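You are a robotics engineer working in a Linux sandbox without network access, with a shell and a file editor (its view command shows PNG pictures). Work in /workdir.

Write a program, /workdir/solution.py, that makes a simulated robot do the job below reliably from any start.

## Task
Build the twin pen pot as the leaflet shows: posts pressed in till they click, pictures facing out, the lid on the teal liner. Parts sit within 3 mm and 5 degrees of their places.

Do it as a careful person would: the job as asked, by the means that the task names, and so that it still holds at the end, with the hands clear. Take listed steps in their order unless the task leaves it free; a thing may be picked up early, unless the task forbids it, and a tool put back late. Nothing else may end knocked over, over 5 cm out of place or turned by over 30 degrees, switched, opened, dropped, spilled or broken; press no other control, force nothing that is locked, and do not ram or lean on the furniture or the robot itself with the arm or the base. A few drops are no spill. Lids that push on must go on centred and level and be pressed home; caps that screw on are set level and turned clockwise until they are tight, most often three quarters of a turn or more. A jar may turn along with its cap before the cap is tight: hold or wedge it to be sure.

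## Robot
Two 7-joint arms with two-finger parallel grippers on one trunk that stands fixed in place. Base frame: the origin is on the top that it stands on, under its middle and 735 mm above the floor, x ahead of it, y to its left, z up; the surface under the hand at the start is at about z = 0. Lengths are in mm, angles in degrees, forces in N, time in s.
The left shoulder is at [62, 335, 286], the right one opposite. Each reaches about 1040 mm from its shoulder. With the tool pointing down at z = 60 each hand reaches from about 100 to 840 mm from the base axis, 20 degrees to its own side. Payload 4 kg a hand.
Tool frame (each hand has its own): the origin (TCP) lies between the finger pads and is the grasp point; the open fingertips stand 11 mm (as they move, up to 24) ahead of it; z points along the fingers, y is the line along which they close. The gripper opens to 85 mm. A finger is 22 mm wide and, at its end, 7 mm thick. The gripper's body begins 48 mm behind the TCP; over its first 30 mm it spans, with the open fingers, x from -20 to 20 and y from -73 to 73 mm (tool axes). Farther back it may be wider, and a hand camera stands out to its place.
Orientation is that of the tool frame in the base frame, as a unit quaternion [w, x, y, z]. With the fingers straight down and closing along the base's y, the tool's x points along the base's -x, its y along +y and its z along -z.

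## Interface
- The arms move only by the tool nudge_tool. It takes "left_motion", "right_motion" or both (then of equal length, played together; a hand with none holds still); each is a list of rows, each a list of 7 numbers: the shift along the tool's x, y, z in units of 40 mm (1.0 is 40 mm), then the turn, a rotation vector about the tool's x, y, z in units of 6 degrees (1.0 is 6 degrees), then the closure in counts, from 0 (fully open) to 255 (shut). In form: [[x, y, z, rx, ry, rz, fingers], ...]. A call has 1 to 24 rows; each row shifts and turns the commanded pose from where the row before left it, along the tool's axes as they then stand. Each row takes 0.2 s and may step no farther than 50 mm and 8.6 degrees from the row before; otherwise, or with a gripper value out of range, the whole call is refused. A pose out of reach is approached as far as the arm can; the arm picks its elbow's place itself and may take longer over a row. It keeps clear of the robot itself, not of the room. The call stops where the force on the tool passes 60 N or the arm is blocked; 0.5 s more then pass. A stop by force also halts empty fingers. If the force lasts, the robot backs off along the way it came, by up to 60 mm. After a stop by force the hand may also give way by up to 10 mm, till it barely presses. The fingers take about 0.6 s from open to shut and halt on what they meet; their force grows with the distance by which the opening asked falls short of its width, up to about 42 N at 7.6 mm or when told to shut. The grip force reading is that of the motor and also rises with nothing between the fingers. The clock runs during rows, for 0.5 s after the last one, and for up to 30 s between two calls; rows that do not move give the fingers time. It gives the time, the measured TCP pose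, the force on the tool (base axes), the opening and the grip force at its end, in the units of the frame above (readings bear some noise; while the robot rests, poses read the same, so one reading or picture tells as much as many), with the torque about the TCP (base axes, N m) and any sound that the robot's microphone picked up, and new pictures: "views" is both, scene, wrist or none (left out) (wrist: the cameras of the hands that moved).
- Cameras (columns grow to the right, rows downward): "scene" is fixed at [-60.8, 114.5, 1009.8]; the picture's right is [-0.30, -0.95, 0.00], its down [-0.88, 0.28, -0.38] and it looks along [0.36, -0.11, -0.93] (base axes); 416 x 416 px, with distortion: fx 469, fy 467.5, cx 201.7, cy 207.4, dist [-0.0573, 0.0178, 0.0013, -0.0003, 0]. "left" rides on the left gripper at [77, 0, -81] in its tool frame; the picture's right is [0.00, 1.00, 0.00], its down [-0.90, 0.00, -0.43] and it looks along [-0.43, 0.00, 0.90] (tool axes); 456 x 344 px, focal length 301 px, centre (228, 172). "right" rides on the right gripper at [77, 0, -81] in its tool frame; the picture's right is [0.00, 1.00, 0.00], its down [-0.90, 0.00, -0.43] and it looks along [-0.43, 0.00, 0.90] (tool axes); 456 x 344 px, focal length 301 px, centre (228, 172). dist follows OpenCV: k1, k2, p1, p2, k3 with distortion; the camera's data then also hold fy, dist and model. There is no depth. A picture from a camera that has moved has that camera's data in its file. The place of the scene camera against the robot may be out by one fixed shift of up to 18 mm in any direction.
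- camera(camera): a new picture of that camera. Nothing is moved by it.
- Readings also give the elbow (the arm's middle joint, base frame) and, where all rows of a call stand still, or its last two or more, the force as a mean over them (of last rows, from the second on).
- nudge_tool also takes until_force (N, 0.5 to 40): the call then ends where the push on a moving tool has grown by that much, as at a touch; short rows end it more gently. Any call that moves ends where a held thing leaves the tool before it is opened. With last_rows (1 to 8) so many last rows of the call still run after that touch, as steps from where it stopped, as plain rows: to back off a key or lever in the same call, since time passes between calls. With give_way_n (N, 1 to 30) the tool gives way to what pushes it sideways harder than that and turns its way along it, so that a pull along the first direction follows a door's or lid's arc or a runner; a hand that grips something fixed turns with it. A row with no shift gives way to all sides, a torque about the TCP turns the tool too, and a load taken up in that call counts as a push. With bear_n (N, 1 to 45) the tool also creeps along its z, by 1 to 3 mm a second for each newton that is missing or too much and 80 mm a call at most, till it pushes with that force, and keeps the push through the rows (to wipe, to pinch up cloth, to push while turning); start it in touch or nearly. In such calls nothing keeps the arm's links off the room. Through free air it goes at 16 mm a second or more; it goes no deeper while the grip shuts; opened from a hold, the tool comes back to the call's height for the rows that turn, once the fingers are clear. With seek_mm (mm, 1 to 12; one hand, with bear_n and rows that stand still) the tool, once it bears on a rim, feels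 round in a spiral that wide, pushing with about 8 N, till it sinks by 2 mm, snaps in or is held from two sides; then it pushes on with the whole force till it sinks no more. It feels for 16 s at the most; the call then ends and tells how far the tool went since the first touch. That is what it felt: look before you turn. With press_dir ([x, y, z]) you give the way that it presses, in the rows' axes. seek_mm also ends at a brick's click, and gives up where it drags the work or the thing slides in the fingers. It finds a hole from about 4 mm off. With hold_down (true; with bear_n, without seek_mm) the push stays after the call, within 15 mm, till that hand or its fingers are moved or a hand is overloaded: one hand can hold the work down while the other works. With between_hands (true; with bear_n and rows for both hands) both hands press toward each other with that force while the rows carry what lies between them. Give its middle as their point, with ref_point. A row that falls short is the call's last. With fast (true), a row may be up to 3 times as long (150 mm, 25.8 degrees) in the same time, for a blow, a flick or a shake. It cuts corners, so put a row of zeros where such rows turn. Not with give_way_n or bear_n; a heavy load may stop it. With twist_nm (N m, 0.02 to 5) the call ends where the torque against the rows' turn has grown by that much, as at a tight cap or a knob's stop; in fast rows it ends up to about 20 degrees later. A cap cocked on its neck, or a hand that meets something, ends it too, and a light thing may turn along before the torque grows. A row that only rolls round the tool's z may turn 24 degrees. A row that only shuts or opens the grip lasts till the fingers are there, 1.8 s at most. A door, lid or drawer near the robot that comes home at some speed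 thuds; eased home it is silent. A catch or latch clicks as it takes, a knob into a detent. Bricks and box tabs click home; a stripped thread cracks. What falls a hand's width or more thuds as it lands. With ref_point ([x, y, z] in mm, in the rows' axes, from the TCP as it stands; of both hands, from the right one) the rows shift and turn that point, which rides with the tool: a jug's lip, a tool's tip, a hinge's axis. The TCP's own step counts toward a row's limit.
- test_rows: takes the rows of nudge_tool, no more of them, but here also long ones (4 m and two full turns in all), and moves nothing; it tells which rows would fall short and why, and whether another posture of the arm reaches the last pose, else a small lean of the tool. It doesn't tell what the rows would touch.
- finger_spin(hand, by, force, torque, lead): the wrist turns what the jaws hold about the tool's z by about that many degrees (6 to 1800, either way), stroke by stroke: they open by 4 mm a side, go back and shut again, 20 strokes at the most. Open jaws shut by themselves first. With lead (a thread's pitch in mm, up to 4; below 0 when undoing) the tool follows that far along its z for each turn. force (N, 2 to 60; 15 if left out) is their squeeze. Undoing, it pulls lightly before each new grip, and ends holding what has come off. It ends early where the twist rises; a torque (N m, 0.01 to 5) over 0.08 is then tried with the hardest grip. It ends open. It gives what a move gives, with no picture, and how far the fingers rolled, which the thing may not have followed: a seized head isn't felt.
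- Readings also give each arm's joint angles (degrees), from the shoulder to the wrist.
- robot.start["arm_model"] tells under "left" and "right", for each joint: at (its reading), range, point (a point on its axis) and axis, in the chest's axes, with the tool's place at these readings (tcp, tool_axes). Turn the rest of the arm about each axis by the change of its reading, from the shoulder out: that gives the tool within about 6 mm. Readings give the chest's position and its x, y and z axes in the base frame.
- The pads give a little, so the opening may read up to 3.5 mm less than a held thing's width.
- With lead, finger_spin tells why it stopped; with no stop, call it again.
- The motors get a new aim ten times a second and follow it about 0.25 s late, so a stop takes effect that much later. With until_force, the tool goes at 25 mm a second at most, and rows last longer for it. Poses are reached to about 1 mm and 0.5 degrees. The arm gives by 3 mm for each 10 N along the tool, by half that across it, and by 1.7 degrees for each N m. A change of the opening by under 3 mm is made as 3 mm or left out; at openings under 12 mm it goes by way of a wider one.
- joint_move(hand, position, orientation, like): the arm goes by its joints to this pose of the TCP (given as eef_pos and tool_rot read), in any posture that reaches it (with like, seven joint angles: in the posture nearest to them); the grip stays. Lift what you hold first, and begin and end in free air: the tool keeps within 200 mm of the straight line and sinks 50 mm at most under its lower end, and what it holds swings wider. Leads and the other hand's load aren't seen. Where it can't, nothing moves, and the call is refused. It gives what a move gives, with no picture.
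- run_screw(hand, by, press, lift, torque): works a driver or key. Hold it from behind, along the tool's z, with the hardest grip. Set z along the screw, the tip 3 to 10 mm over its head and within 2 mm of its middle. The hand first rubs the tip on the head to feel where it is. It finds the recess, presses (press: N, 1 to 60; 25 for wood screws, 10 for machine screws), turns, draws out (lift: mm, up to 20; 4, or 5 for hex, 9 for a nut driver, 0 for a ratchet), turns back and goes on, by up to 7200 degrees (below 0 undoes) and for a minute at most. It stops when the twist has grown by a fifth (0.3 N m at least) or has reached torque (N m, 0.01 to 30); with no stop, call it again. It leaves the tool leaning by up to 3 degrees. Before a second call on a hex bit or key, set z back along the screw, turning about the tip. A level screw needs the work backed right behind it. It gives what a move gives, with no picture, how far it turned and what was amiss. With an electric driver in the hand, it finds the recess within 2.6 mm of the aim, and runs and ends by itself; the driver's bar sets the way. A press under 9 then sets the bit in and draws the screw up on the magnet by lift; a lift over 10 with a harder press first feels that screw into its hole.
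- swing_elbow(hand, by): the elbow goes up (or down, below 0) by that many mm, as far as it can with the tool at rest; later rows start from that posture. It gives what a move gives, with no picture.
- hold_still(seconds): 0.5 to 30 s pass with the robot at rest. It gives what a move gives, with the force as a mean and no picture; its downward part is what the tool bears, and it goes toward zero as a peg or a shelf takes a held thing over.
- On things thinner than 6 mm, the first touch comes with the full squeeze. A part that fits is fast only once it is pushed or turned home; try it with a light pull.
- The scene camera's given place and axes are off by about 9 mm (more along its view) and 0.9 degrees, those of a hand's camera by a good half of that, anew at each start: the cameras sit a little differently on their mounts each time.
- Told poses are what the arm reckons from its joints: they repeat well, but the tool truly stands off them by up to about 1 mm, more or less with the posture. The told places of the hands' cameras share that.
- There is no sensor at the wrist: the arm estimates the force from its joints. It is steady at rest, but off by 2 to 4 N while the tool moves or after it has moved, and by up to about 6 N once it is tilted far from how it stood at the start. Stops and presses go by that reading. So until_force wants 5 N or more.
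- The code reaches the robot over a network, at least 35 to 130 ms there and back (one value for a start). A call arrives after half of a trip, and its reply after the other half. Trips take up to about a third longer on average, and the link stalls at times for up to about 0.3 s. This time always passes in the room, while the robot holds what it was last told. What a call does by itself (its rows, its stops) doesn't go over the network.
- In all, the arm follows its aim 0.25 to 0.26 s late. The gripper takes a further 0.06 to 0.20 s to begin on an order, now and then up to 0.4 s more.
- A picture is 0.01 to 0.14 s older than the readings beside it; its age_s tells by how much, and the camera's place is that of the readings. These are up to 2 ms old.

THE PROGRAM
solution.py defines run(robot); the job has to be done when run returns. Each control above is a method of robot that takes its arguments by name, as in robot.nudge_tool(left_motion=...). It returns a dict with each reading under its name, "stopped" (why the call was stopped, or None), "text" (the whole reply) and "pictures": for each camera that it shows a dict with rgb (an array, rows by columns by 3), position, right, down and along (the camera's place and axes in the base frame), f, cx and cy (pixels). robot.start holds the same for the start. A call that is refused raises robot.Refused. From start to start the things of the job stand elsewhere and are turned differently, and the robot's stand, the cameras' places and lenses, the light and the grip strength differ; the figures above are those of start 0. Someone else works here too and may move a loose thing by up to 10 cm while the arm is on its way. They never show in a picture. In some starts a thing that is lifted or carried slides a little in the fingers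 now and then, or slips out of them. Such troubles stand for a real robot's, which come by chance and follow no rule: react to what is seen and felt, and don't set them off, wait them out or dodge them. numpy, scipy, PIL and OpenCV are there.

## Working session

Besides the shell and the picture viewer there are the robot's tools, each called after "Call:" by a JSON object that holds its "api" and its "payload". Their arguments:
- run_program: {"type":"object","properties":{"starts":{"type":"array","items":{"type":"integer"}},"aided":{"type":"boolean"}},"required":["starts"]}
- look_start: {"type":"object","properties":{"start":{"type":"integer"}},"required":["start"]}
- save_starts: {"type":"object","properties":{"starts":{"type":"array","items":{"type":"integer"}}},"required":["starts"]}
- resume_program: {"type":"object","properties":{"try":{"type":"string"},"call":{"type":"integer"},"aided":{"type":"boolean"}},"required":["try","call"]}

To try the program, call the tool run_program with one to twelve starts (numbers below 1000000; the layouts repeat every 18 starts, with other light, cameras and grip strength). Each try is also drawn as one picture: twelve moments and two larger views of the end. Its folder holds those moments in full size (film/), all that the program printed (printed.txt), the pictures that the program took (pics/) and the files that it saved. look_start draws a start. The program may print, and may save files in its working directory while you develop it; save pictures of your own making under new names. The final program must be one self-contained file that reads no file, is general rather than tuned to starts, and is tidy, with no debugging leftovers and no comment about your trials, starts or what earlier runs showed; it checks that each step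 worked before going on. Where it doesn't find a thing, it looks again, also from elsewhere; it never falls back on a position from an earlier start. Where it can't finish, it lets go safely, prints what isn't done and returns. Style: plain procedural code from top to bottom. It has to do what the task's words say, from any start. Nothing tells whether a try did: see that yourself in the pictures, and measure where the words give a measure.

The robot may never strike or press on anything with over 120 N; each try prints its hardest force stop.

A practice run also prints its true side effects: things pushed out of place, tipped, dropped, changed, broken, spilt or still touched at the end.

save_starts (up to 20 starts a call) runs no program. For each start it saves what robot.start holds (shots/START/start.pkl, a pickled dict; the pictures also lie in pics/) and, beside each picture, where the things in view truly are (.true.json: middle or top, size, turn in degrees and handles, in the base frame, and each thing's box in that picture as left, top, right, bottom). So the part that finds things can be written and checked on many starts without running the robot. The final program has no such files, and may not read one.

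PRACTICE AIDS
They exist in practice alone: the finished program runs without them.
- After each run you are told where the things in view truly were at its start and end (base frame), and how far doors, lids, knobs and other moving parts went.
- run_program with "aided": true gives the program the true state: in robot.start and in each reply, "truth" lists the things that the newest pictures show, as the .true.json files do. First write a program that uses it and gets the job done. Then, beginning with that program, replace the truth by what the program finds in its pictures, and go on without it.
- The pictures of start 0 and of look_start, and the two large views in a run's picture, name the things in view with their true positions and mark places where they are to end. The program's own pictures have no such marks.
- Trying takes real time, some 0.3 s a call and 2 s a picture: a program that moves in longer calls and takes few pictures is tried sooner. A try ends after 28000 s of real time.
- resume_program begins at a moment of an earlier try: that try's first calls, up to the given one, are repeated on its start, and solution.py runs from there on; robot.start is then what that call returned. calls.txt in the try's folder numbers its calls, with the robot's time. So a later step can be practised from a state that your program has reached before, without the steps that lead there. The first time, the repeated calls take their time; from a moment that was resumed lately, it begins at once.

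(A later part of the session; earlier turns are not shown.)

```bash
cd /workdir && cat src/g_job.py
```

```text
# ---------------------------------------------------------------- taking a part

STANDOFF = 45


def holding_of(part, square, width, depth, lean=0, shift=0):
    """The tool's pose on a part: square to it but for a lean, with the fingertips that deep along it."""
    middle = apply(inv(square), part["middle"])
    pads = levels_of(part, inv(square))[0] + depth - finger_reach(width) + PAD - abs(lean) / 8
    return square @ at(middle[0] + shift, middle[1], pads) @ pitched(lean) @ at(z=-PAD)


def load_of(hand, kind, pose, holding, width, depth):
    return dict(hand=hand, kind=kind, part=KIT[kind], tool=pose @ holding, grasp=inv(holding), width=width,
                depth=depth, doubt=0.3 if tilt_of(pose) > 1 else 0, place=None)


def hover_of(job, tool):
    return raised(tool @ at(z=-STANDOFF), job["skyline"] + 47)


def obstacles(job, kind, pose):
    """All that is around a loose part, with the surface under it, which the fingertips may graze."""
    return all_things(job) + [(FLOOR, at(z=min(job["mat"], levels_of(KIT[kind], pose)[0]) - 1.5))]


def access(job, hand, tool, width, things):
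    """How easily and with how much room a hand gets to a pose: 0 if it doesn't, 3 at best."""
    ease = min(ease_of(job, hand, raised(tool, level)) for level in (0, job["skyline"] + 120))
    if ease <= 0 or tilt_of(tool @ DOWN) > 60 or apply(tool, (0, 0, -WRIST))[0] > WORK_AREA[1, 0] + 50:
        return 0
    back = tool @ at(z=-STANDOFF)
    room = min(clearance(pose, width + 14, things) for pose in (tool, tool @ at(z=-20), back, at(z=30) @ back))
    return ease + min(room / 4, 2) if room > 0.5 else 0


def plan_grasp(job, kind, pose, place):
    """Chooses the hand and the way round that it takes a part by its top and sets it in. Gives the load to be."""
    part, things = KIT[kind], obstacles(job, kind, pose)
    width, turns = part["width"], range(0, 360, part["repeat"])
    for depth in np.linspace(part["depth"], 6, 3):
        options = [(0, None)]
        for hand, lean in itertools.product(SIDE, (0, -8, 8)):
            holding = holding_of(part, DOWN, width, depth, lean)
            takes, puts = ({yaw: end @ at(yaw=yaw) @ holding for yaw in turns} for end in (pose, job["plinth"] @ place))
            taking, putting = ({yaw: access(job, hand, tools[yaw], width, things) for yaw in turns} for tools in (takes, puts))
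            for take, put in itertools.product(turns, turns):
                if taking[take] and putting[put] and (kind != "picture panel" or put == take):
                    stances = np.array([stance_of(job, hand, tool) for tool in (job["aim"][hand], takes[take], puts[put])])
                    effort = abs(np.diff(stances[:, 6])).sum() / 500 + norm(stances[1, :3] - stances[0, :3]) / 1000
                    load = load_of(hand, kind, pose @ at(yaw=take), holding, width, depth)
                    options.append((3 + taking[take] + putting[put] - effort - abs(lean) / 20,
                                    dict(load, place=place @ at(yaw=put))))
        if options[1:]:
            return max(options, key=lambda option: option[0])[1]
    return None


def ways_to_pass(load):
    """The poses, in the frame of a held part, in which the other hand has room to take it by its top."""
    part = load["part"]
    giver = [(hand_shape(load["width"] + play), inv(load["grasp"])) for play in (0, 14)]
    holding = holding_of(part, DOWN, part["width"], part["depth"])
    flips = (0, 180) if load["kind"] in ("pink panel", "top frame") else (0,)
    tools = [turned(part, at(yaw=yaw), (0, flip, 0)) @ holding for yaw in range(0, 360, part["repeat"]) for flip in flips]
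    return [tool for tool in tools if (load["grasp"] @ tool)[2, 2] < 0.4
            and all(clearance(tool @ at(z=-back), part["width"] + play, giver) > 3
                    for back, play in ((0, 0), (0, 14), (25, 14), (50, 14)))]


def plan_any_grasp(job, kind, pose):
    """Chooses a grasp for a part that can't be taken by its top. Gives the load to be."""
    part, things = KIT[kind], obstacles(job, kind, pose)
    options = [(0, None)]
    for turn, depth, lean, shift in itertools.product(Rotation.create_group("O").as_rotvec(degrees=True),
                                                      (32, 14, 5), (0, -15, 15), (0, -15, 15)):
        square = pose_of(turn=turn)
        length, width, height = abs(np.ptp(part["bounds"], axis=0) @ square[:3, :3]).round()
        holding = holding_of(part, square, width, depth, lean, shift)
        for hand in SIDE if width < 71 and depth < height + 12 else ():
            merit = access(job, hand, pose @ holding, width, things)
            if merit:
                load = load_of(hand, kind, pose, holding, width, depth)
                merit += 1 + 3 * bool(ways_to_pass(load)) + min(depth, height) / 10 - (abs(lean) + abs(shift)) / 30
                options.append((merit, load))
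    return max(options, key=lambda option: option[0])[1]


def side_station(job, hand):
    """Where a hand stands to see from the side what the other one holds over the pot."""
    return aimed_at(job, hand, apply(job["plinth"], (0, 0, 85)), 390, 180 + 54 * SIDE[hand], -40)


def make_room(job, load):
    """Parks the other hand, unless it stands well away at its station and is needed there."""
    helper = other_hand(load["hand"])
    standing_by = "panel" in load["kind"] and apart(job["aim"][helper], side_station(job, helper))[0] < 20
    if not standing_by or norm((job["aim"][helper] - load["tool"])[:2, 3]) < 350:
        park(job, helper)


def sight(job, view, kind, pose):
    """Looks for a loose part near where it was last seen. Gives its pose or None."""
    part, guess = KIT[kind], pose
    if tilt_of(pose) < 1:
        guess = search(job, [view], part, at(z=pose[2, 3]), around(pose, 8))[0][1]
    found, share = refine(job, [view], part, guess, STANDING, all_things(job),
                          pivot=at(*apply(guess, part["middle"])))
    if share < 0.55:
        return None
    return min((found @ at(yaw=yaw) for yaw in range(0, 360, part["repeat"])), key=lambda p: apart(p, pose)[1])


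def read_panel(job, load, pose):
    """Looks at one face of a standing picture panel. Gives its pose with the picture on its +y face, or None."""
    aside = pose[:3, 1] * (-75 if pose[0, 1] > 0 else 75)
    view = look(job, load["hand"], over_top(job, load["hand"], at(*aside[:2], 30) @ hover_of(job, load["tool"])))
    found = sight(job, view, "picture panel", pose)
    return None if found is None else picture_forward(job, [view], found)


def held_in(view, load):
    """The load and the fingers, as things that may hide others."""
    return [(load["part"], view["tool"] @ load["grasp"]), (dict(solids=view["fingers"]), view["tool"])]


def holds(job, load):
    if job["closure"][load["hand"]] < 255 or not -2 < opening_now(job, load["hand"]) - load["width"] < 2.5:
        job["loads"].pop(load["hand"], None)
    return load["hand"] in job["loads"]


def close_on(job, load):
    """Goes in from the standoff and grips. Tells whether the part is held; if not, the hand is back out."""
    hand, tool = load["hand"], load["tool"]
    if move(job, hand, [tool @ at(z=-STANDOFF)], 20):
        move(job, hand, [tool], 5, until_force=7)
    if apart(tool_now(job, hand), tool)[0] < 4:
        grip(job, hand, 0)
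        job["loads"][hand] = load
        if holds(job, load):
            miss = inv(tool_now(job, hand)) @ tool
            load["grasp"] = at(miss[0, 3], 0, miss[2, 3]) @ pitched(turn_of(miss)[1]) @ load["grasp"]
            return True
    let_go(job, load)
    return False


def let_go(job, load):
    """Opens a hand and draws it back along its fingers."""
    hand = load["hand"]
    grip(job, hand, load["width"] + 12)
    job["loads"].pop(hand, None)
    move(job, hand, [job["aim"][hand] @ at(z=-STANDOFF)], 15)


def lift_free(job, load):
    """Lifts the part a little. Where it takes the pot along, it is wriggled loose or else let go of."""
    hand, part, start = load["hand"], load["part"], job["aim"][load["hand"]]
    pose = start @ load["grasp"]
    if gap_between((part, pose), (pot_shape(job, KIT), job["plinth"])) > 2:
        move(job, hand, [at(z=16) @ start], 6)
        return holds(job, load)
    view = look(job, hand, [start])
    before = pot_seen(job, [view], job["plinth"], held_in(view, load))[1]
    foot = at(*min(apply(pose, part["points"]), key=lambda point: point[2]))
    for swing in (3, -6):
        drive(job, hand, [foot @ at(yaw=swing * s) @ inv(foot) @ start for s in np.repeat(FADING, 2)])
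        move(job, hand, [start @ at(z=-10), at(z=14) @ start @ at(z=-10)], 3)
        view = look(job, hand, [job["aim"][hand]])
        if pot_seen(job, [view], job["plinth"], held_in(view, load))[1] >= 0.7 * before:
            return holds(job, load)
        move(job, hand, [start @ at(z=-10), start], 3, until_force=8)
    let_go(job, load)
    return False


def take(job, kind, place):
    """Picks up the next loose part of a kind. Gives the load, or None if that didn't work."""
    stock, hover = job["loose"][kind], None
    for looks in range(4):
        load = plan_grasp(job, kind, stock[0], place) or plan_any_grasp(job, kind, stock[0])
        if not load:
            raise RuntimeError(f"the {kind} lies where the fingers can't get at it")
        hand = job["busy"] = load["hand"]
        hover = hover_of(job, load["tool"])
        if looks == 3 or looks and max(apart(job["aim"][hand], hover)) < 6:
            break
        make_room(job, load)
        job["closure"][hand] = closure_for(load["width"] + 14)
        if kind == "picture panel" and not looks and tilt_of(stock[0]) < 1:
            stock[0] = read_panel(job, load, stock[0])
        else:
            stock[0] = sight(job, look(job, hand, over_top(job, hand, hover)), kind, stock[0])
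        if stock[0] is None:
            break
    seen = stock.pop(0) is not None and max(apart(job["aim"][hand], hover)) < 6
    return load if seen and close_on(job, load) and lift_free(job, load) else None


def set_down(job, load):
    """Puts the held part down square on a free spot of the mat."""
    hand, part, grasp = load["hand"], load["part"], load["grasp"]
    square = DOWN @ np.round(pose_of(turn=turn_of(grasp)))
    spot, things = free_spot(job) @ at(z=-levels_of(part, square)[0]), all_things(job)
    poses = [spot @ at(yaw=yaw) @ square for yaw in range(0, 360, 30)]
    tool = max(poses, key=lambda pose: min(20 * ease_of(job, hand, pose @ inv(grasp)),
                                           clearance(pose @ inv(grasp), load["width"] + 14, things),
                                           *[gap_between((part, pose), thing) for thing in things])) @ inv(grasp)
    park(job, other_hand(hand))
    move(job, hand, over_top(job, hand, at(z=25) @ tool), 30)
    move(job, hand, [at(z=-12) @ tool], 2, until_force=6)
    let_go(job, load)


def looks_hollow(job, view, pose):
    """Whether a view of a liner's top shows its rim, brighter than the inside."""
    spots = [[(x * size, y * size, 88) for x, y in itertools.product((-1, -0.5, 0, 0.5, 1), repeat=2)
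              if max(abs(x), abs(y)) == 1] for size in (22, 18)]
    light = np.log(sample(view["image"], project(view, camera_of(job, view), apply(pose, spots))).sum(2) + 12)
    return np.mean(light[0] - light[1]) > 0.1


def plan_meeting(job, load):
    """The poses of the giving and the taking hand for passing a part over, or None."""
    giver, taker = load["hand"], other_hand(load["hand"])
    spot = raised(free_spot(job), job["skyline"] + 130)
    options = [(0, None)]
    for way, lean, yaw in itertools.product(ways_to_pass(load), (30, 45, 60, 75, 90), range(0, 360, 90)):
        give = spot @ pose_of(turn=(-SIDE[giver] * lean, 0, 0)) @ at(yaw=yaw) @ DOWN
        get = give @ load["grasp"] @ way
        ease = min(ease_of(job, hand, tool @ at(z=-back)) for hand, tool in ((giver, give), (taker, get)) for back in (0, 100))
        if ease > 0 and get[1, 2] * SIDE[giver] > 0.4 and get[2, 2] < 0.1:
            crosswise = abs(give[:3, 1] @ get[:3, 1]) < 0.5
            options.append((3 + ease + crosswise - max(tilt_of(give @ DOWN), tilt_of(get @ DOWN)) / 45, (give, get)))
    return max(options, key=lambda option: option[0])[1]


def hand_over(job, load, place):
    """Passes a part that is held by its side to the other hand, which takes it by its top. Gives the new load."""
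    giver, taker, kind, part = load["hand"], other_hand(load["hand"]), load["kind"], load["part"]
    holding = holding_of(part, DOWN, part["width"], part["depth"])
    for _ in range(3):
        meeting = plan_meeting(job, load)
        if not meeting or not holds(job, load):
            break
        park(job, taker)
        way = inv(meeting[0] @ load["grasp"]) @ meeting[1]
        views = [look(job, giver, over_top(job, giver, meeting[0]))]
        if not holds(job, load):
            break
        load["grasp"] = grasp_seen(job, views, load)
        pose, fingers = views[0]["tool"] @ load["grasp"], [(hand_shape(load["width"]), views[0]["tool"])]
        job["closure"][taker] = closure_for(part["width"] + 14)
        aside = at(*meeting[0][:3, 2] * 75 * (kind == "picture panel"))
        views.append(look(job, taker, [aside @ pose @ way @ at(z=-back) for back in (140, 70)]))
        upright = picture_forward(job, views, pose) if kind == "picture panel" else pose
        if "liner" in kind and not looks_hollow(job, views[1], refine(job, views[1:], part, pose, [2] * 6, fingers)[0]):
            upright = turned(part, pose, (0, 180, 0))
        load["grasp"] = inv(views[0]["tool"]) @ upright
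        if apart(upright, pose)[1] > 90:
            move(job, taker, [job["aim"][taker] @ at(z=-70)])
            continue
        view = look(job, taker, [pose @ way @ at(z=-STANDOFF)])
        tool = refine(job, [view], part, pose, [1, 2, 1, 1, 0.2, 2], fingers, pivot=pose @ way)[0] @ way
        turns = [turn_of(way @ inv(holding))[2]] if kind == "picture panel" else range(0, 360, part["repeat"])
        taken = dict(load_of(taker, kind, tool @ inv(holding), holding, part["width"], part["depth"]),
                     place=max((place @ at(yaw=yaw) for yaw in turns),
                               key=lambda put: access(job, taker, job["plinth"] @ put @ holding, part["width"], all_things(job))))
        if close_on(job, taken):
            let_go(job, load)
            move(job, giver, [job["aim"][giver] @ at(z=-70)])
            park(job, giver)
            job["busy"] = taker
            return taken
        move(job, taker, [job["aim"][taker] @ at(z=-70)])
    return None


# ---------------------------------------------------------------- setting a part in

HOVER = 3
SUPPORTS = {"post": ["plinth"], "pink panel": ["post"], "picture panel": ["post"], "top frame": ["plinth", "post"],
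            "teal liner": ["top frame"], "red liner": ["top frame"], "lid": ["teal liner"]}
PROBES = [(0, 0), (0, 0), (0.8, 0), (-0.8, 0), (1.6, 0), (-1.6, 0), (0, 0.6), (0, -0.6), (2.4, 0), (-2.4, 0)]


def side_view(job, load, held):
    """The other hand's picture of the load, with its camera placed by the pot."""
    helper = other_hand(load["hand"])
    station = side_station(job, helper)
    job["closure"][helper] = 0
    view = look(job, helper, [station if apart(job["aim"][helper], station)[0] > 20 else job["aim"][helper]])
    view["told"] = job["plinth"] @ inv(pot_seen(job, [view], job["plinth"], held, 0.7)[0]) @ view["told"]
    return view


def measure(job, load, view):
    """Finds the held part and its seat in a view, and so the tool's pose with the part home."""
    held = held_in(view, load)
    if not holds(job, load) or not track_pot(job, [view], held):
        return False
    views = [view, side_view(job, load, held)] if "panel" in load["kind"] or load["doubt"] else [view]
    load["grasp"] = grasp_seen(job, views, load, held[1:])
    support = refine(job, [view], pot_shape(job, SUPPORTS[load["kind"]]), job["plinth"],
                     [0.7, 0.7, 0.05, 0.001, 0.001, 1], loose_things(job) + held_in(view, load), (3, 1.5))[0]
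    load["home"] = support @ load["place"] @ inv(load["grasp"])
    return True


def carry(job, load):
    """Brings the part high over its seat. Tells whether it got there."""
    hand = load["hand"]
    for again in (False, True):
        if not holds(job, load):
            break
        if again:
            find_pot(job, other_hand(hand))
        way = over_top(job, hand, job["plinth"] @ load["place"] @ inv(load["grasp"]))
        if measure(job, load, look(job, hand, way[:2])):
            return True
    return False


def short_of_home(job, load):
    return tool_now(job, load["hand"])[2, 3] - load["home"][2, 3]


def line_up(job, load):
    """Brings the part just over the mouth of its seat. Tells whether a picture shows it there."""
    hand = load["hand"]
    lift = at(z=load["part"]["travel"] + HOVER)
    if short_of_home(job, load) > lift[2, 3] + 10:
        move(job, hand, [raised(load["home"], job["aim"][hand][2, 3] - 5), at(z=1) @ lift @ load["home"]], 5, until_force=8)
    for allowed in (1, 1, 1, 2) if holds(job, load) else ():
        view = look(job, hand, [lift @ load["home"]], settle=True)
        if not measure(job, load, view):
            break
        error = (view["tool"] - lift @ load["home"])[:3, 3] * [1, 1, 0.4]
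        if max(norm(error), apart(view["tool"], load["home"])[1]) < allowed:
            return True
    return False


def force_on(job, hand):
    return job["reply"][hand + "_contact_force"][2]


def has_entered(job, load):
    return short_of_home(job, load) < load["part"]["travel"] - 1.8


def lower_in(job, load, offset):
    """Lowers the part into its seat with a slight circling, as far as it goes without force."""
    hand, travel, home = load["hand"], load["part"]["travel"], load["home"] @ at(*offset)
    heights = travel + np.array([2.5, 1.8, 1.2, 0.7, 0.3, -0.1, -0.5, -0.9, -1.4, -2, -3])
    path = [at(0.4 * np.cos(2.2 * k), 0.4 * np.sin(2.2 * k), z) @ home for k, z in enumerate(heights)]
    rest = np.r_[np.linspace(heights[-1], 2, int(travel / 4.5) + 1)[1:], np.arange(1, -3.1, -1)]
    drive(job, hand, path + [at(z=z) @ home for z in rest], until_force=6)
    if not has_entered(job, load) and holds(job, load) and force_on(job, hand) < 5:
        move(job, hand, [at(z=-4) @ job["aim"][hand]], 0.7, until_force=8)


def press(job, hand, force):
    """Pushes straight down until the force has grown by about that much, and eases off again."""
    move(job, hand, [at(z=-3 - 0.36 * force) @ job["aim"][hand]], 1.2, until_force=min(force, 40))
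    move(job, hand, [raised(job["aim"][hand], tool_now(job, hand)[2, 3])], 6)


def awaits_click(job, kind):
    return kind == "post" and not any("snap" in text or "click" in text for text in job["heard"])


def push_through(job, load):
    """Pushes a part that has entered a tight seat on, with up to 40 N."""
    hand = load["hand"]
    move(job, hand, [at(z=-short_of_home(job, load)) @ job["aim"][hand]], 3, until_force=40)
    if short_of_home(job, load) > 1.5 and holds(job, load) and force_on(job, hand) < 35:
        press(job, hand, 40 - force_on(job, hand))


def insert(job, load):
    """Sets the held part into its seat. Tells whether it went in; only a panel can be drawn out again."""
    hand, part = load["hand"], load["part"]
    for offset in PROBES:
        if not line_up(job, load):
            break
        lower_in(job, load, offset)
        if holds(job, load) and has_entered(job, load) and short_of_home(job, load) > 2:
            push_through(job, load)
        if not holds(job, load):
            break
        if short_of_home(job, load) < 4 if "panel" in load["kind"] else has_entered(job, load):
            return True
        move(job, hand, [raised(job["aim"][hand], load["home"][2, 3] + part["travel"] + HOVER)], 8)
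        load["doubt"] = 0.3
    return False


def tamp(job, kind, place):
    """Presses a part that sits in its seat home with the fingertips. Tells whether it is felt to be home."""
    part, opening = KIT[kind], 38 if "liner" in kind else 0
    load = plan_grasp(job, kind, job["plinth"] @ place, place)
    if not load:
        return False
    hand = job["busy"] = load["hand"]
    load["home"] = job["plinth"] @ load["place"] @ at(z=part["bounds"][1, 2] + finger_reach(opening)) @ DOWN
    over = at(z=part["travel"] + 10) @ load["home"]
    park(job, other_hand(hand))
    move(job, hand, over_top(job, hand, over)[:2])
    grip(job, hand, opening)
    move(job, hand, [over], 20)
    move(job, hand, [at(z=-0.6 * part["push"]) @ load["home"]], 3, until_force=40)
    short = short_of_home(job, load)
    move(job, hand, [at(z=30) @ job["aim"][hand]], 10)
    return abs(short) < 2.2


def press_home(job, load, place):
    """Presses the part home and lets go of it. Tells whether it is felt to be home."""
    hand, kind = load["hand"], load["kind"]
    press(job, hand, load["part"]["push"])
    if awaits_click(job, kind):
        press(job, hand, 38)
    sure = abs(short_of_home(job, load)) < 1.5 and not awaits_click(job, kind)
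    let_go(job, load)
    return sure or tamp(job, kind, place)


def in_seat(job, kind, place, pose):
    """Whether a loose part has entered its seat, the right way round."""
    turns = [0] if kind == "picture panel" else range(0, 360, KIT[kind]["repeat"])
    offset = inv(job["plinth"] @ place) @ pose
    return (norm(offset[:2, 3]) < 2 and offset[2, 3] < KIT[kind]["travel"] - 2
            and min(apart(offset, at(yaw=yaw))[1] for yaw in turns) < 4)


def in_place(job, kind, place):
    """Whether a picture, taken with the hand clear of it, shows the part at its place in the pot."""
    hand, part = job["busy"], KIT[kind]
    view = look(job, hand, [at(z=25) @ job["aim"][hand]])
    return (track_pot(job, [view], [(part, job["plinth"] @ place)])
            and refine(job, [view], part, job["plinth"] @ place, [0.4] * 6, all_things(job), (2, 1.5))[1] > 0.5)


def fit_part(job, kind, place):
    """Fetches a part and sets it in, looking for it again whenever it gets lost on the way."""
    stock = job["loose"][kind]
    job["heard"] = []
    for attempt in range(7):
        straighten_arms(job)
        if attempt or not stock:
            locate(job, kind, place, job["spot"])
        if in_seat(job, kind, place, stock[0]):
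            stock.pop(0)
            home = tamp(job, kind, place)
        else:
            load = take(job, kind, place)
            if load and load["place"] is None:
                load = hand_over(job, load, place)
            home = load and carry(job, load) and insert(job, load) and press_home(job, load, place)
        if home and in_place(job, kind, place):
            return
        empty_hands(job)
        job["spot"] = job["aim"][job["busy"]][:3, 3]
        move(job, job["busy"], [at(z=40) @ job["aim"][job["busy"]]], 20)
    raise RuntimeError(f"the {kind} won't go in")


def straighten_arms(job):
    """Resets an arm whose elbow has wandered far to the side."""
    for hand in SIDE:
        if abs(job["reply"][hand + "_joint angles"][2]) > 60:
            park(job, hand)
            unwind(job, hand)


def empty_hands(job):
    for load in list(job["loads"].values()):
        if holds(job, load) and lift_free(job, load):
            set_down(job, load)


def build(job):
    for hand in SIDE:
        unwind(job, hand)
    take_stock(job, get_bearings(job), dict(STEPS))
    note_stands(job)
    for kind, place in STEPS:
        note_skyline(job)
        fit_part(job, kind, place)
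        job["built"].append((kind, place))
        if awaits_click(job, kind):
            print("Not sure: a post is down in its hole, but no click was heard")


def run(robot):
    start = robot.start
    joints = {hand: np.array(start["arm_model"][hand]["point"]) + start["chest position"] for hand in SIDE}
    job = dict(robot=robot, reply=start, heard=[], built=[], loose={}, loads={}, stands=[], skyline=100,
               spot=WORK_AREA.mean(0), shoulder={hand: joints[hand][1] for hand in SIDE},
               arm=norm(np.diff(joints["left"][[1, 3, 5]], axis=0), axis=1),
               aim={hand: tool_pose(start, hand) for hand in SIDE},
               closure={hand: 0 for hand in SIDE},
               eye={hand: inv(tool_pose(start, hand)) @ view_of(start, hand)["told"] for hand in SIDE},
               mount={hand: at() for hand in SIDE})
    try:
        build(job)
    except (RuntimeError, robot.Refused) as trouble:
        print(f"Not done: {trouble}. Still to set in:", ", ".join(kind for kind, _ in STEPS[len(job["built"]):]))
        empty_hands(job)
    for hand in SIDE:
        park(job, hand)
```

```bash
cd /workdir && cat src/d_hand.py | head -30; echo ------; cat dev/wrap.py dev/rig_drop.py dev/ed.py dev/lib.py dev/brief.py dev/seg.sh dev/calls.py dev/show.py dev/locs.py dev/state.py; ls; ls /tmp/*.py /tmp/*.pkl
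```

```text
def cross_edges(part, grasp):
    """The part with only the edges that lie across the fingers: they show how far it has slid."""
    keep = abs(part["ways"] @ grasp[2, :3]) < 0.7
    return dict(part, **{key: part[key][keep] for key in ("points", "ways", "weights")})


def grasp_seen(job, views, load, others=()):
    """The pose of the held part in the tool's frame. The first view is that of the hand which holds it."""
    part, grasp, tool = load["part"], load["grasp"], views[0]["tool"]
    slack = [0.4 + 2 * load["doubt"], 0.3, 0.7, 0.3, 0.1 + load["doubt"], 1]
    overlap = finger_reach(load["width"]) - levels_of(part, grasp)[0]
    slides = range(2 * round((overlap - load["depth"]) / 2) - 4, int(overlap) + 1, 2)
    fits = []
    for shift, slide in itertools.product((-2, 0, 2) if load["doubt"] else (0,), slides):
        guess = tool @ at(shift, 0, slide) @ grasp
        pose = refine(job, views, part, guess, slack, others, (3, 2, 1.5), tool @ at(z=PAD))[0]
        merit = sum(confirmed(job, view, edges, pose, others)
                    for view in views for edges in (part, cross_edges(part, grasp)))
        fits.append((merit + 0.1 * (slide == 0) + 0.05 * (shift == 0), inv(tool) @ pose))
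    return max(fits, key=lambda fit: fit[0])[1]


------


# ======== practice wrapper ========
import pickle as _pk, types as _ty, time as _tm, traceback as _tb, copy as _cp
_LOG = []; _J = {}; _CALLS = []
def _fmt(v):
    if isinstance(v, np.ndarray) and v.shape == (4, 4):
        return '[' + ' '.join('%.2f' % x for x in v[:3, 3]) + '|' + ' '.join('%.1f' % x for x in Rotation.from_matrix(v[:3, :3]).as_euler('xyz', degrees=True)) + ']'
    if isinstance(v, (float, np.floating)): return '%.2f' % v
        if 'grasp' in v and 'kind' in v: return '<%s %s G%s%s>' % (v['kind'], v['hand'], _fmt(DOWN @ v['grasp']) + ' tool' + _fmt(v['tool']), ' home' + _fmt(v['home']) if 'home' in v else '')
        if 'image' in v: return 'v%s' % v.get('n')
        return v.get('colour', '') if 'points' in v else ''
    if isinstance(v, (list, tuple)): return '(' + ','.join(_fmt(x) for x in v[:8]) + ')'
    return str(v)
def _state():
    j = _J['job']
    return _cp.deepcopy({k: v for k, v in j.items() if k not in ('robot', 'reply', 'views')})
def _trace(name, nargs, depth=[0]):
    f = globals().get(name)
    if f is None: return
    def g(*a, **k):
        if a and isinstance(a[0], dict) and 'mount' in a[0]: _J['job'] = a[0]
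        if name == 'fit_part': print('== call', len(_LOG), 't', a[0]['reply']['time'], a[1], _fmt(a[2]))
        if name in ('fit_part', 'measure', 'sight', 'in_place', 'locate', 'take', 'hand_over', 'looks_hollow', 'tamp', 'set_down', 'check_pot'):
            _CALLS.append((name, len(_LOG), _state(), [x['n'] if isinstance(x, dict) and 'image' in x else {q: w for q, w in x.items() if q not in ('part', 'view')} if isinstance(x, dict) else x for x in a[1:]]))
        depth[0] += 1
        if name in ('grasp_seen', 'find_stray', 'spot_plinth', 'find_seated'): _J['quiet'] = True
        try: r = f(*a, **k)
        finally: depth[0] -= 1
        if name in ('grasp_seen', 'find_stray', 'spot_plinth', 'find_seated'): _J['quiet'] = False
        if name == 'refine' and _J.get('quiet'): return r
        if name in ('lower_in', 'push_through'): r = short_of_home(a[0], a[1])
        print(' ' * depth[0] + '#%d' % len(_LOG), name, *[_fmt(x) for x in a[1:1 + nargs]], '->', _fmt(r), flush=True)
        return r
    globals()[name] = g
for _n, _k in dict(fit_part=1, grasp_seen=0, spot_plinth=0, find_stray=1, find_seated=1, locate=3, calibrate=1, refine=2, plan_grasp=0, plan_any_grasp=0, take=1, close_on=0, measure=2, lower_in=0, push_through=0, press=2, picture_forward=2, sight=2, carry=0, insert=0, in_place=1, hand_over=1, plan_meeting=0, looks_hollow=1, find_pot=0, tamp=1, set_down=1, press_home=0, line_up=0, unwind=1, drag_clear=1, lift_free=0, check_pot=0).items(): _trace(_n, _k)
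_view_of = view_of
def view_of(reply, hand): return dict(_view_of(reply, hand), n=len(_LOG))
_run = run
def run(robot):
    rec = _ty.SimpleNamespace(start=robot.start, Refused=robot.Refused)
    def wrap(name):
        def call(**k):
            r = getattr(robot, name)(**k); _LOG.append((name, k, r))
            extra = [l[:90] for l in r['text'].split('\n') if not l.startswith(('left', 'right', 'chest', 'time', 'truth', 'pictures'))]
            h = 'left' if 'left_motion' in k or k.get('hand') == 'left' else 'right'
            if extra and 'time' in r: print('      !', len(_LOG), r['time'], h, r[h + '_eef_pos'], 'F', r[h + '_contact_force'], 'w', r[h + '_gripper_width'], extra)
            return r
        return call
    for n in ('nudge_tool', 'camera', 'joint_move', 'test_rows', 'hold_still', 'swing_elbow'): setattr(rec, n, wrap(n))
    t0 = _tm.time()
    try:
        globals().get('_custom', _run)(rec)
        if len(_J['job']['built']) < 17:
            rec.hold_still(seconds=1); rec.camera(camera='scene'); rec.camera(camera='left'); rec.camera(camera='right')
    except Exception: _tb.print_exc()
    _pk.dump(dict(start=robot.start, log=_LOG, calls=_CALLS, job=_state()), open('log.pkl', 'wb'))
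    print(' ' * 2400)
    print('END built', len(_J['job']['built']), 'real %.0f s cpu %.0f' % (_tm.time() - t0, _tm.process_time()), {h: _fmt(m) for h, m in _J['job']['mount'].items()})

# rig: opens the fingers for a moment while some parts are carried
_ODDS = {'post': 0.12, 'pink panel': 0.25, 'picture panel': 0.3, 'top frame': 0.4, 'teal liner': 0.35, 'red liner': 0.35, 'lid': 0.5}
def _custom(robot):
    rng = np.random.default_rng(int(robot.start['pictures']['left']['rgb'].sum()) % 100000 + globals().get('_SALT', 0))
    plan = {i: int(rng.integers(6, 24)) for i, (k, _) in enumerate(STEPS) if rng.random() < _ODDS[k]}
    print('RIG', plan)
    nudge = robot.nudge_tool
    def rigged(**k):
        job = _J.get('job'); h = 'left' if 'left_motion' in k else 'right'
        if job and h in job['loads'] and len(job['built']) in plan:
            i = len(job['built']); rows = k[h + '_motion']
            if plan[i] < len(rows):
                n = plan.pop(i); w = closure_for(job['loads'][h]['width'] + 5)
                k = {h + '_motion': rows[:n] + [r[:6] + [w] for r in (rows[n:] + [[0] * 7] * 3)[:3]][:24 - n]}
                nudge(**k); r = dict(nudge(**{h + '_motion': [[0] * 6 + [w]] * 2 + [[0] * 6 + [255]] * 4}, views='wrist'))
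                print("      ! %d RIGDROP row %d left the tool" % (len(_LOG), n))
                r['stopped'] = 'rig'; return r
            plan[i] -= len(rows)
        return nudge(**k)
    robot.nudge_tool = rigged
    globals().get('_body', _run)(robot)
import re,glob
def rep(old,new,count=1):
    hits=[f for f in glob.glob('/workdir/src/*.py') if old in open(f).read()]
    assert len(hits)==1,(hits,old)
    s=open(hits[0]).read(); assert s.count(old)==count,(s.count(old),old)
    open(hits[0],'w').write(s.replace(old,new))
def fun(name,new):
    """replace whole top-level function"""
    for f in glob.glob('/workdir/src/*.py'):
        s=open(f).read()
        m=re.search(r'^def '+name+r'\(.*?(?=^\S|\Z)',s,re.S|re.M)
        if m:
            open(f,'w').write(s[:m.start()]+(new.strip('\n')+'\n\n\n' if new.strip() else '')+s[m.end():]); return
    raise KeyError(name)
import glob,pickle,time
for _f in sorted(glob.glob('/workdir/src/*.py')): exec(compile(open(_f).read(),_f,'exec'))
np.set_printoptions(precision=2,suppress=True,linewidth=170)
def old_view(p,hand='right'):
    r=dict(p['reply']); r['pictures']={hand:p}; return view_of(r,hand)
def fmt(T): return '['+' '.join('%.2f'%x for x in T[:3,3])+' | '+' '.join('%.1f'%x for x in Rotation.from_matrix(T[:3,:3]).as_euler('xyz',degrees=True))+']'
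def draw(job,view,things,sc=2,others=(),fingers=False,gain=1.3):
    im=cv2.resize(np.clip(view['image'][:,:,::-1]*gain,0,255).astype(np.uint8),None,fx=sc,fy=sc,interpolation=cv2.INTER_CUBIC)
    for i,(k,T) in enumerate(things):
        keep=visible(job,view,k,T,list(others)+things[:i]+things[i+1:])
        for u in project(view,camera_of(job,view),apply(T,k['points'][keep])):
            x,y=((u+.5)*sc).astype(int); im[y,x]=(0,255,0)
    if fingers:
        m=cv2.resize(free_of_fingers(job,view),None,fx=sc,fy=sc).astype(np.uint8)
        cv2.drawContours(im,cv2.findContours(m,cv2.RETR_LIST,cv2.CHAIN_APPROX_NONE)[0],-1,(0,0,255),1)
    return im
def sheet(ims,cols,name='pics/a.png'):
    ims=list(ims)
    while len(ims)%cols: ims.append(ims[0]*0)
    cv2.imwrite('/workdir/'+name,np.vstack([np.hstack(ims[i:i+cols]) for i in range(0,len(ims),cols)]))
import sys,re
for run in sys.argv[1:]:
    print('#####',run); out=''
    for l in open(f'/workdir/runs/{run}/printed.txt'):
        if l.startswith('=='):
            print(out); p=l.split(); out=f'{p[2]} t{float(p[4]):.0f} {p[5]}:'
        m=re.search(r'#\d+ (lower_in|push_through|sight|take|in_place|locate|hand_over|find_pot|tamp|carry|insert|set_down|close_on|line_up|drag_clear|lift_free|check_pot).* -> (.*)',l)
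        if m:
            if m[1] in('lower_in','push_through'): out+=' %s%s'%(m[1][0],m[2])
            elif m[2].strip() in('None','False') and m[1] not in ('locate','set_down','find_pot','drag_clear'): out+=' %s:NO'%m[1]
            elif m[1] in ('tamp','locate','hand_over','find_pot','set_down','drag_clear'): out+=' '+m[1].upper()
            elif m[1]=='take': out+=' '+('L' if 'left' in m[2] else 'R')
        if '!' in l[:8]:
            for h in re.findall(r"heard: ([^']*)",l): out+=' <%s>'%h
            if 'left the tool' in l: out+=' <LEFT#%s>'%l.split()[1]
            elif 'stopped' in l and 'as much as' not in l: out+=' <STOP#%s>'%l.split()[1]
        if l.startswith(('Not','NOT','Traceback')): out+=' | '+l.strip()
    print(out)
#!/bin/bash
# seg.sh RUN from to [pattern]
awk -v a=$2 -v b=$3 '{n=-1; if (match($0,/#[0-9]+/)) n=substr($0,RSTART+1,RLENGTH-1)+0; else if ($1=="!") n=$2+0; if (n>=a && n<=b) print}' /workdir/runs/$1/printed.txt | grep -- "${4:-.}" | sed -E 's/([0-9]\.[0-9])[0-9]/\1/g; s/^ +//; s/-?0\.0([] |])/0\1/g' | cut -c1-${W:-175}
exec(open('/workdir/dev/lib.py').read())
import sys
D=pickle.load(open(f'runs/{sys.argv[1]}/log.pkl','rb')); log=D['log']; name=sys.argv[4] if len(sys.argv)>4 else None
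for n in range(int(sys.argv[2]),int(sys.argv[3])+1):
    f,k,r=log[n-1]
    if 'time' not in r: continue
    h='left' if 'left_motion' in k or k.get('hand')=='left' else 'right'; T=tool_pose(r,h)
    tr=sorted([t for t in r.get('truth',[]) if name and name in t['name']],key=lambda t:norm(t['centre']-T[:3,3]))[:1] if r.get('pictures') else []
    print(n,r['time'],h[0],len(k.get(h+'_motion',[])),fmt(T),'F',r[h+'_contact_force'],'w',r[h+'_gripper_width'],(r['stopped'] or '')[:30],[(t['centre'],t['yaw'],t['tilt']) for t in tr])
exec(open('/workdir/dev/lib.py').read())
import sys
ims=[]
for a in sys.argv[1:]:
    if not a.isdigit(): log=pickle.load(open(f'runs/{a}/log.pkl','rb'))['log']; run=a; continue
    for h,p in log[int(a)-1][2]['pictures'].items():
        im=cv2.resize(np.clip(p['rgb'][:,:,::-1]*1.3,0,255).astype(np.uint8),(456,344)); cv2.putText(im,f'{run} {a}{h[0]}',(4,16),0,.5,(0,255,255),1); ims.append(im)
sheet(ims,min(3,len(ims)))
import re
def locs(runs):
    for run in runs:
        D=pickle.load(open(f'/workdir/runs/{run}/log.pkl','rb')); log=D['log']; L=[c for c in D['calls'] if c[0]=='locate']
        for l in open(f'/workdir/runs/{run}/printed.txt'):
            m=re.search(r'#(\d+) find_seated \((.*?)\)',l)
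            if not m: continue
            ns=[int(x[1:]) for x in m[2].split(',')]; c=[c for c in L if c[1]<ns[0]][-1]
            views=[view_of(log[n-1][2],list(log[n-1][2]['pictures'])[0]) for n in ns]
            truth={(t['name'],tuple(t['centre'])):t for n in ns for t in log[n-1][2]['truth'] if 'centre' in t}
            yield run,ns[-1],dict(c[2]),c[3][0],c[3][1],views,[t for t in truth.values() if c[3][0] in t['name']]
"""state.py run call out.py body.py : embeds the job state logged nearest before that call"""
import sys,pickle,base64,zlib
run,call,body=sys.argv[1],int(sys.argv[2]),sys.argv[3]
D=pickle.load(open(f'/workdir/runs/{run}/log.pkl','rb'))
c=[c for c in D['calls'] if c[1]<=call][-1]
print('state from',c[0],c[1],file=sys.stderr)
print('_S=_pk.loads(__import__("zlib").decompress(__import__("base64").b64decode(%r)))'%base64.b64encode(zlib.compress(pickle.dumps(c))).decode())
print('''def _job(robot):
    job=dict(_S[2],robot=robot,reply=robot.start); _J['job']=job
    return job
''')
print(open(body).read())
dev
mk.sh
pics
runs
shots
solution.py
src
src_v1
src_v2
src_v3
start0
/tmp/R0.pkl
/tmp/R1.pkl
/tmp/a.py
/tmp/body.py
/tmp/c12.pkl
/tmp/c13.pkl
/tmp/e.py
/tmp/e1.py
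/tmp/e2.py
/tmp/e3.py
/tmp/e4.py
/tmp/e5.py
/tmp/fs.py
/tmp/g.py
/tmp/g0.pkl
/tmp/g1.pkl
/tmp/h.py
/tmp/k.py
/tmp/s.py
/tmp/stray0.pkl
/tmp/stray1.pkl
/tmp/t.py
/tmp/v.py
/tmp/x.py
```

```bash
cd /workdir && ls runs; python3 dev/brief.py 016_start0 016_start1 016_start2 016_start5 016_start9 016_start10 | awk '/#####/{print;next} /LOCATE|Not|NO/{print}' | cut -c1-420; cat /tmp/fs.py; cat dev/t_pot.py
```

```text
002_start16
004_start0
005_start0
006_start1
007_start1
008_start0
009_start1
010_start1
011_start1
012_start2
012_start3
012_start4
012_start5
012_start6
012_start7
013_start10
013_start11
013_start12
013_start13
013_start14
013_start15
013_start16
013_start7
013_start8
013_start9
014_start0
014_start1
014_start2
014_start3
014_start5
014_start6
015_start1
015_start11
015_start12
015_start13
015_start14
015_start4
015_start7
015_start8
016_start0
016_start1
016_start10
016_start12
016_start15
016_start2
016_start3
016_start5
016_start6
016_start9
##### 016_start0
79 t286 post: L <thud> <LEFT#87> line_up:NO insert:NO LOCATE <snap> TAMP
103 t343 post: L <thud> <LEFT#110> carry:NO LOCATE L l0.43 <snap>
173 t526 pink: R <thud> <LEFT#180> carry:NO LOCATE R l69.33 l-0.15
236 t685 picture: R <LEFT#244> carry:NO LOCATE close_on:NO take:NO LOCATE sight:NO take:NO LOCATE sight:NO take:NO LOCATE sight:NO take:NO LOCATE close_on:NO take:NO LOCATE sight:NO take:NO | Not done: the picture panel won't go in. Still to set in: picture panel, picture panel, picture panel, top frame, teal liner, red liner, lid
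##### 016_start1
32 t158 post: L <thud> <LEFT#40> line_up:NO insert:NO LOCATE <snap> TAMP
89 t293 post: L <thud> <LEFT#97> line_up:NO insert:NO LOCATE <snap> TAMP
149 t440 pink: R <LEFT#156> carry:NO LOCATE | Not done: row 3 steps farther than a row can; nothing moved. Still to set in: pink panel, pink panel, picture panel, picture panel, picture panel, picture panel, top frame, teal liner, red liner, lid | Traceback (most recent call last): | Traceback (most recent call last):
##### 016_start2
135 t432 pink: R <thud> <LEFT#143> carry:NO LOCATE | Not done: the pink panel lies where the fingers can't get at it. Still to set in: pink panel, pink panel, pink panel, picture panel, picture panel, picture panel, picture panel, top frame, teal liner, red liner, lid
##### 016_start5
62 t228 post: L <thud> <LEFT#69> carry:NO LOCATE L l0.04 <snap>
126 t392 pink: R <LEFT#134> carry:NO LOCATE take:NO LOCATE take:NO LOCATE | Not done: row 3 steps farther than a row can; nothing moved. Still to set in: pink panel, pink panel, pink panel, picture panel, picture panel, picture panel, picture panel, top frame, teal liner, red liner, lid SET_DOWN
##### 016_start9
86 t283 post: L <thud> <LEFT#95> line_up:NO insert:NO | Not done: the post can't be found. Still to set in: post, post, pink panel, pink panel, pink panel, picture panel, picture panel, picture panel, picture panel, top frame, teal liner, red liner, lid
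##### 016_start10
31 t157 post: L <LEFT#38> carry:NO LOCATE R HAND_OVER line_up:NO insert:NO <thud> SET_DOWN LOCATE L HAND_OVER l1.63 <snap>
281 t802 picture: R <thud> <LEFT#289> carry:NO LOCATE R hand_over:NO SET_DOWN LOCATE L hand_over:NO SET_DOWN LOCATE take:NO LOCATE R HAND_OVER l1.46
410 t1196 picture: R <LEFT#419> carry:NO LOCATE L HAND_OVER FIND_POT l1.21
471 t1386 top: L <LEFT#479> carry:NO LOCATE TAMP
513 t1486 red: L <LEFT#521> line_up:NO insert:NO LOCATE tamp:NO LOCATE tamp:NO LOCATE <LEFT#569> TAMP in_place:NO LOCATE <LEFT#586> TAMP in_place:NO LOCATE tamp:NO LOCATE | Not done: row 3 steps farther than a row can; nothing moved. Still to set in: red liner, lid | Traceback (most recent call last): | Traceback (most recent call last):
def direction_bins(along):
    return np.round(np.arctan2(along[..., 1], along[..., 0]) * (12 / np.pi)).astype(int) % 12

def strange_edges(job, view, colour):
    """For each of twelve directions, how far each pixel is from an edge of that colour that no known thing explains."""
    camera, things = camera_of(job, view), all_things(job)
    smooth = cv2.GaussianBlur(np.log(view["image"] + 25), (0, 0), 0.8)
    edges = cv2.Canny(((smooth - 3.2) * 100).astype(np.uint8), 20, 45, L2gradient=True) > 0
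    edges &= cv2.dilate(colour_mask(view, colour), np.ones((5, 5))) * free_of_fingers(job, view) > 0
    field = edge_field(view["image"])
    angle = np.arctan2(-field[..., 1], -field[..., 0])
    known = np.zeros((12, *edges.shape), np.uint8)
    for part, pose in things:
        keep = visible(job, view, part, pose, things)
        pixels = project(view, camera, apply(pose, part["points"][keep]))
        along = project(view, camera, apply(pose, (part["points"] + part["ways"])[keep])) - pixels
        u, v = np.round(pixels).astype(int).T
        known[direction_bins(along), v, u] = 1
    maps = []
    for k in range(12):
        explained = cv2.dilate(known[np.arange(k - 1, k + 2) % 12].max(0), np.ones((5, 5)))
        mine = edges & (np.cos(angle - k * np.pi / 6) > 0.8) & (explained == 0)
        maps.append(cv2.distanceTransform((~mine).astype(np.uint8), cv2.DIST_L2, 3))
    return np.array(maps)

def pixel_at(view, pixels):
    u, v = np.moveaxis(np.clip(pixels + 0.5, 0, np.array(view["image"].shape[1::-1]) - 1).astype(int), -1, 0)
    return v, u

def swarm(job, views, part, spot, reach, N=30000, dbg=None):
    rng = np.random.default_rng(0)
    middle = part["bounds"].mean(0)
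    size = norm(part["bounds"][1] - middle)
    maps = [strange_edges(job, view, part["colour"]) for view in views]
    masks = [cv2.GaussianBlur(colour_mask(view, part["colour"]), (0, 0), 2) for view in views]
    cameras = [camera_of(job, view) for view in views]
    sides = np.array([rng.choice(np.flatnonzero(~hidden(middle + eye, part["points"], at(), part["solids"])), 48)
             for eye in itertools.product((-300, 300), repeat=3)])
    sides = np.array([k[np.linspace(0,len(k)-1,48).astype(int)] for eye in itertools.product((-300, 300), repeat=3) for k in [np.flatnonzero(~hidden(middle + eye, part["points"], at(), part["solids"]))]])
    solids = part["solids"]
    volume = np.prod(solids[:, 1] - solids[:, 0], axis=1)
    inside = rng.uniform(*rng.choice(solids, 16, p=volume / volume.sum()).transpose(1, 0, 2)) - middle

    def score(places, turns, blur):
        axes = turns.as_matrix().transpose(0, 2, 1)
        shares = []
        for view, camera, distances, mask in zip(views, cameras, maps, masks):
            shown = sides[(turns.inv().apply(camera[:3, 3] - places) > 0) @ [4, 2, 1]]
            points = (part["points"][shown] - middle) @ axes + places[:, None]
            pixels = project(view, camera, points)
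            along = project(view, camera, points + part["ways"][shown] @ axes) - pixels
            near = 1 / (1 + (distances[direction_bins(along), *pixel_at(view, pixels)] / blur) ** 2)
            filled = mask[pixel_at(view, project(view, camera, inside @ axes + places[:, None]))]
            shares.append(np.sqrt(near.mean(1) * (0.4 + 0.6 * filled.mean(1))))
        return np.mean(shares, 0) ** 2

    places = rng.uniform(np.r_[spot[:2] - reach, job["mat"] - 8], np.r_[spot[:2] + reach, job["skyline"] + 30], (200000, 3))
    odds = np.prod([0.03 + np.exp(-np.sort(distances, 0)[4] / (0.3 * size))[pixel_at(view, project(view, camera, places))]
                    for view, camera, distances in zip(views, cameras, maps)], 0)
    places = rng.choice(places, N, p=odds / odds.sum())
    turns = Rotation.from_euler("zxz", np.c_[rng.integers(4, size=N) * 90, rng.integers(3, size=N) * 90, rng.uniform(0, 360, N)]
                                + rng.normal(0, 30, (N, 3)) * rng.integers(2, size=(N, 1)), degrees=True)
    for blur, count, brood in ((7, 300, 16), (6, 200, 16), (5, 120, 20), (4, 80, 25), (3, 50, 30), (2.5, 40, 30), (2, 30, 30), (1.5, 20, 40), (1.5, 8, 1)):
        scores = score(places, turns, blur)
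        order = np.argsort(-scores)
        cells = np.unique(np.round(places[order] / 7), axis=0, return_index=True)[1]
        best = np.repeat(order[np.sort(cells)[:count]], brood)
        noise = rng.normal(0, 0.7 * blur, (len(best), 6)) * np.resize(np.linspace(0, 1, brood) ** 0.5, (len(best), 1))
        places, turns = places[best] + noise[:, :3], Rotation.from_rotvec(noise[:, 3:] * 1.6 / size) * turns[best]
    return [(s,pose_of(place, turn) @ at(*-middle)) for s, place, turn in zip(scores[best],places, turns.as_rotvec(degrees=True))]
exec(open('/workdir/dev/lib.py').read())
import sys,collections
for run in sys.argv[1:]:
    D=pickle.load(open(f'runs/{run}/log.pkl','rb')); log=D['log']; out=collections.defaultdict(list)
    for c in D['calls']:
        if c[0]=='measure':
            job=c[2]; load=dict(c[3][0]); load['part']=KIT[load['kind']]; v=view_of(log[c[3][1]-1][2],load['hand'])
            if log[c[3][1]-1][2][load['hand']+'_gripper_width']<2: continue
            p,s=pot_seen(job,[v],job['plinth'],held_in(v,load))
            out[load['kind'][:4]].append((p[2,3]-job['mat']-26,s))
    print(run,' '.join('%s z%.1f..%.1f s%.2f'%(k,min(x[0] for x in v),max(x[0] for x in v),min(x[1] for x in v)) if k not in('red ','lid') else k+str([(round(a,1),round(b,2)) for a,b in np.array(v[:6]).tolist()]) for k,v in out.items()))
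```

```bash
cd /workdir && cat /tmp/t.py | head -40; python3 - <<'E'
import pickle
for i in (0,1):
    R=pickle.load(open(f'/tmp/R{i}.pkl','rb')); print(len(R)); print(R[:3])
E
```

```text
exec(open('/workdir/dev/lib.py').read()); exec(open('/workdir/dev/locs.py').read())
import sys
R=[]
for run,n,job,kind,place,views,truth in locs(sys.argv[2:]):
    part=KIT[kind]; ok=track_pot(job,views); pose,s=find_seated(job,views,part,place); things=all_things(job)
    per=sorted(confirmed(job,v,cross_edges(part,at()),pose,things) for v in views)
    mid=apply(pose,part['bounds'].mean(0)); e=min([norm(t['centre']-mid) for t in truth],default=99)
    R.append((run[4:],n,kind[:4],ok,round(e,1),round(s,2),round(np.mean(per),2),np.round(per,1).tolist()))
pickle.dump(R,open(f'/tmp/R{sys.argv[1]}.pkl','wb'))
50
[('start0', 93, 'post', np.True_, np.float64(65.0), np.float64(0.9), np.float64(0.89), [0.8, 0.8, 0.9, 0.9, 0.9]), ('start0', 97, 'post', np.True_, np.float64(64.8), np.float64(0.97), np.float64(0.96), [0.9, 1.0, 1.0, 1.0]), ('start0', 117, 'post', np.True_, np.float64(44.1), np.float64(0.21), np.float64(0.2), [0.1, 0.2, 0.2, 0.3, 0.3])]
64
[('start10', 45, 'post', np.True_, np.float64(99.6), np.float64(0.27), np.float64(0.28), [0.2, 0.2, 0.3, 0.3, 0.4]), ('start10', 50, 'post', np.True_, np.float64(96.7), np.float64(0.15), np.float64(0.13), [0.1, 0.1, 0.1, 0.1, 0.3]), ('start10', 106, 'post', np.True_, np.float64(125.3), np.float64(0.26), np.float64(0.25), [0.2, 0.2, 0.3, 0.4])]
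```

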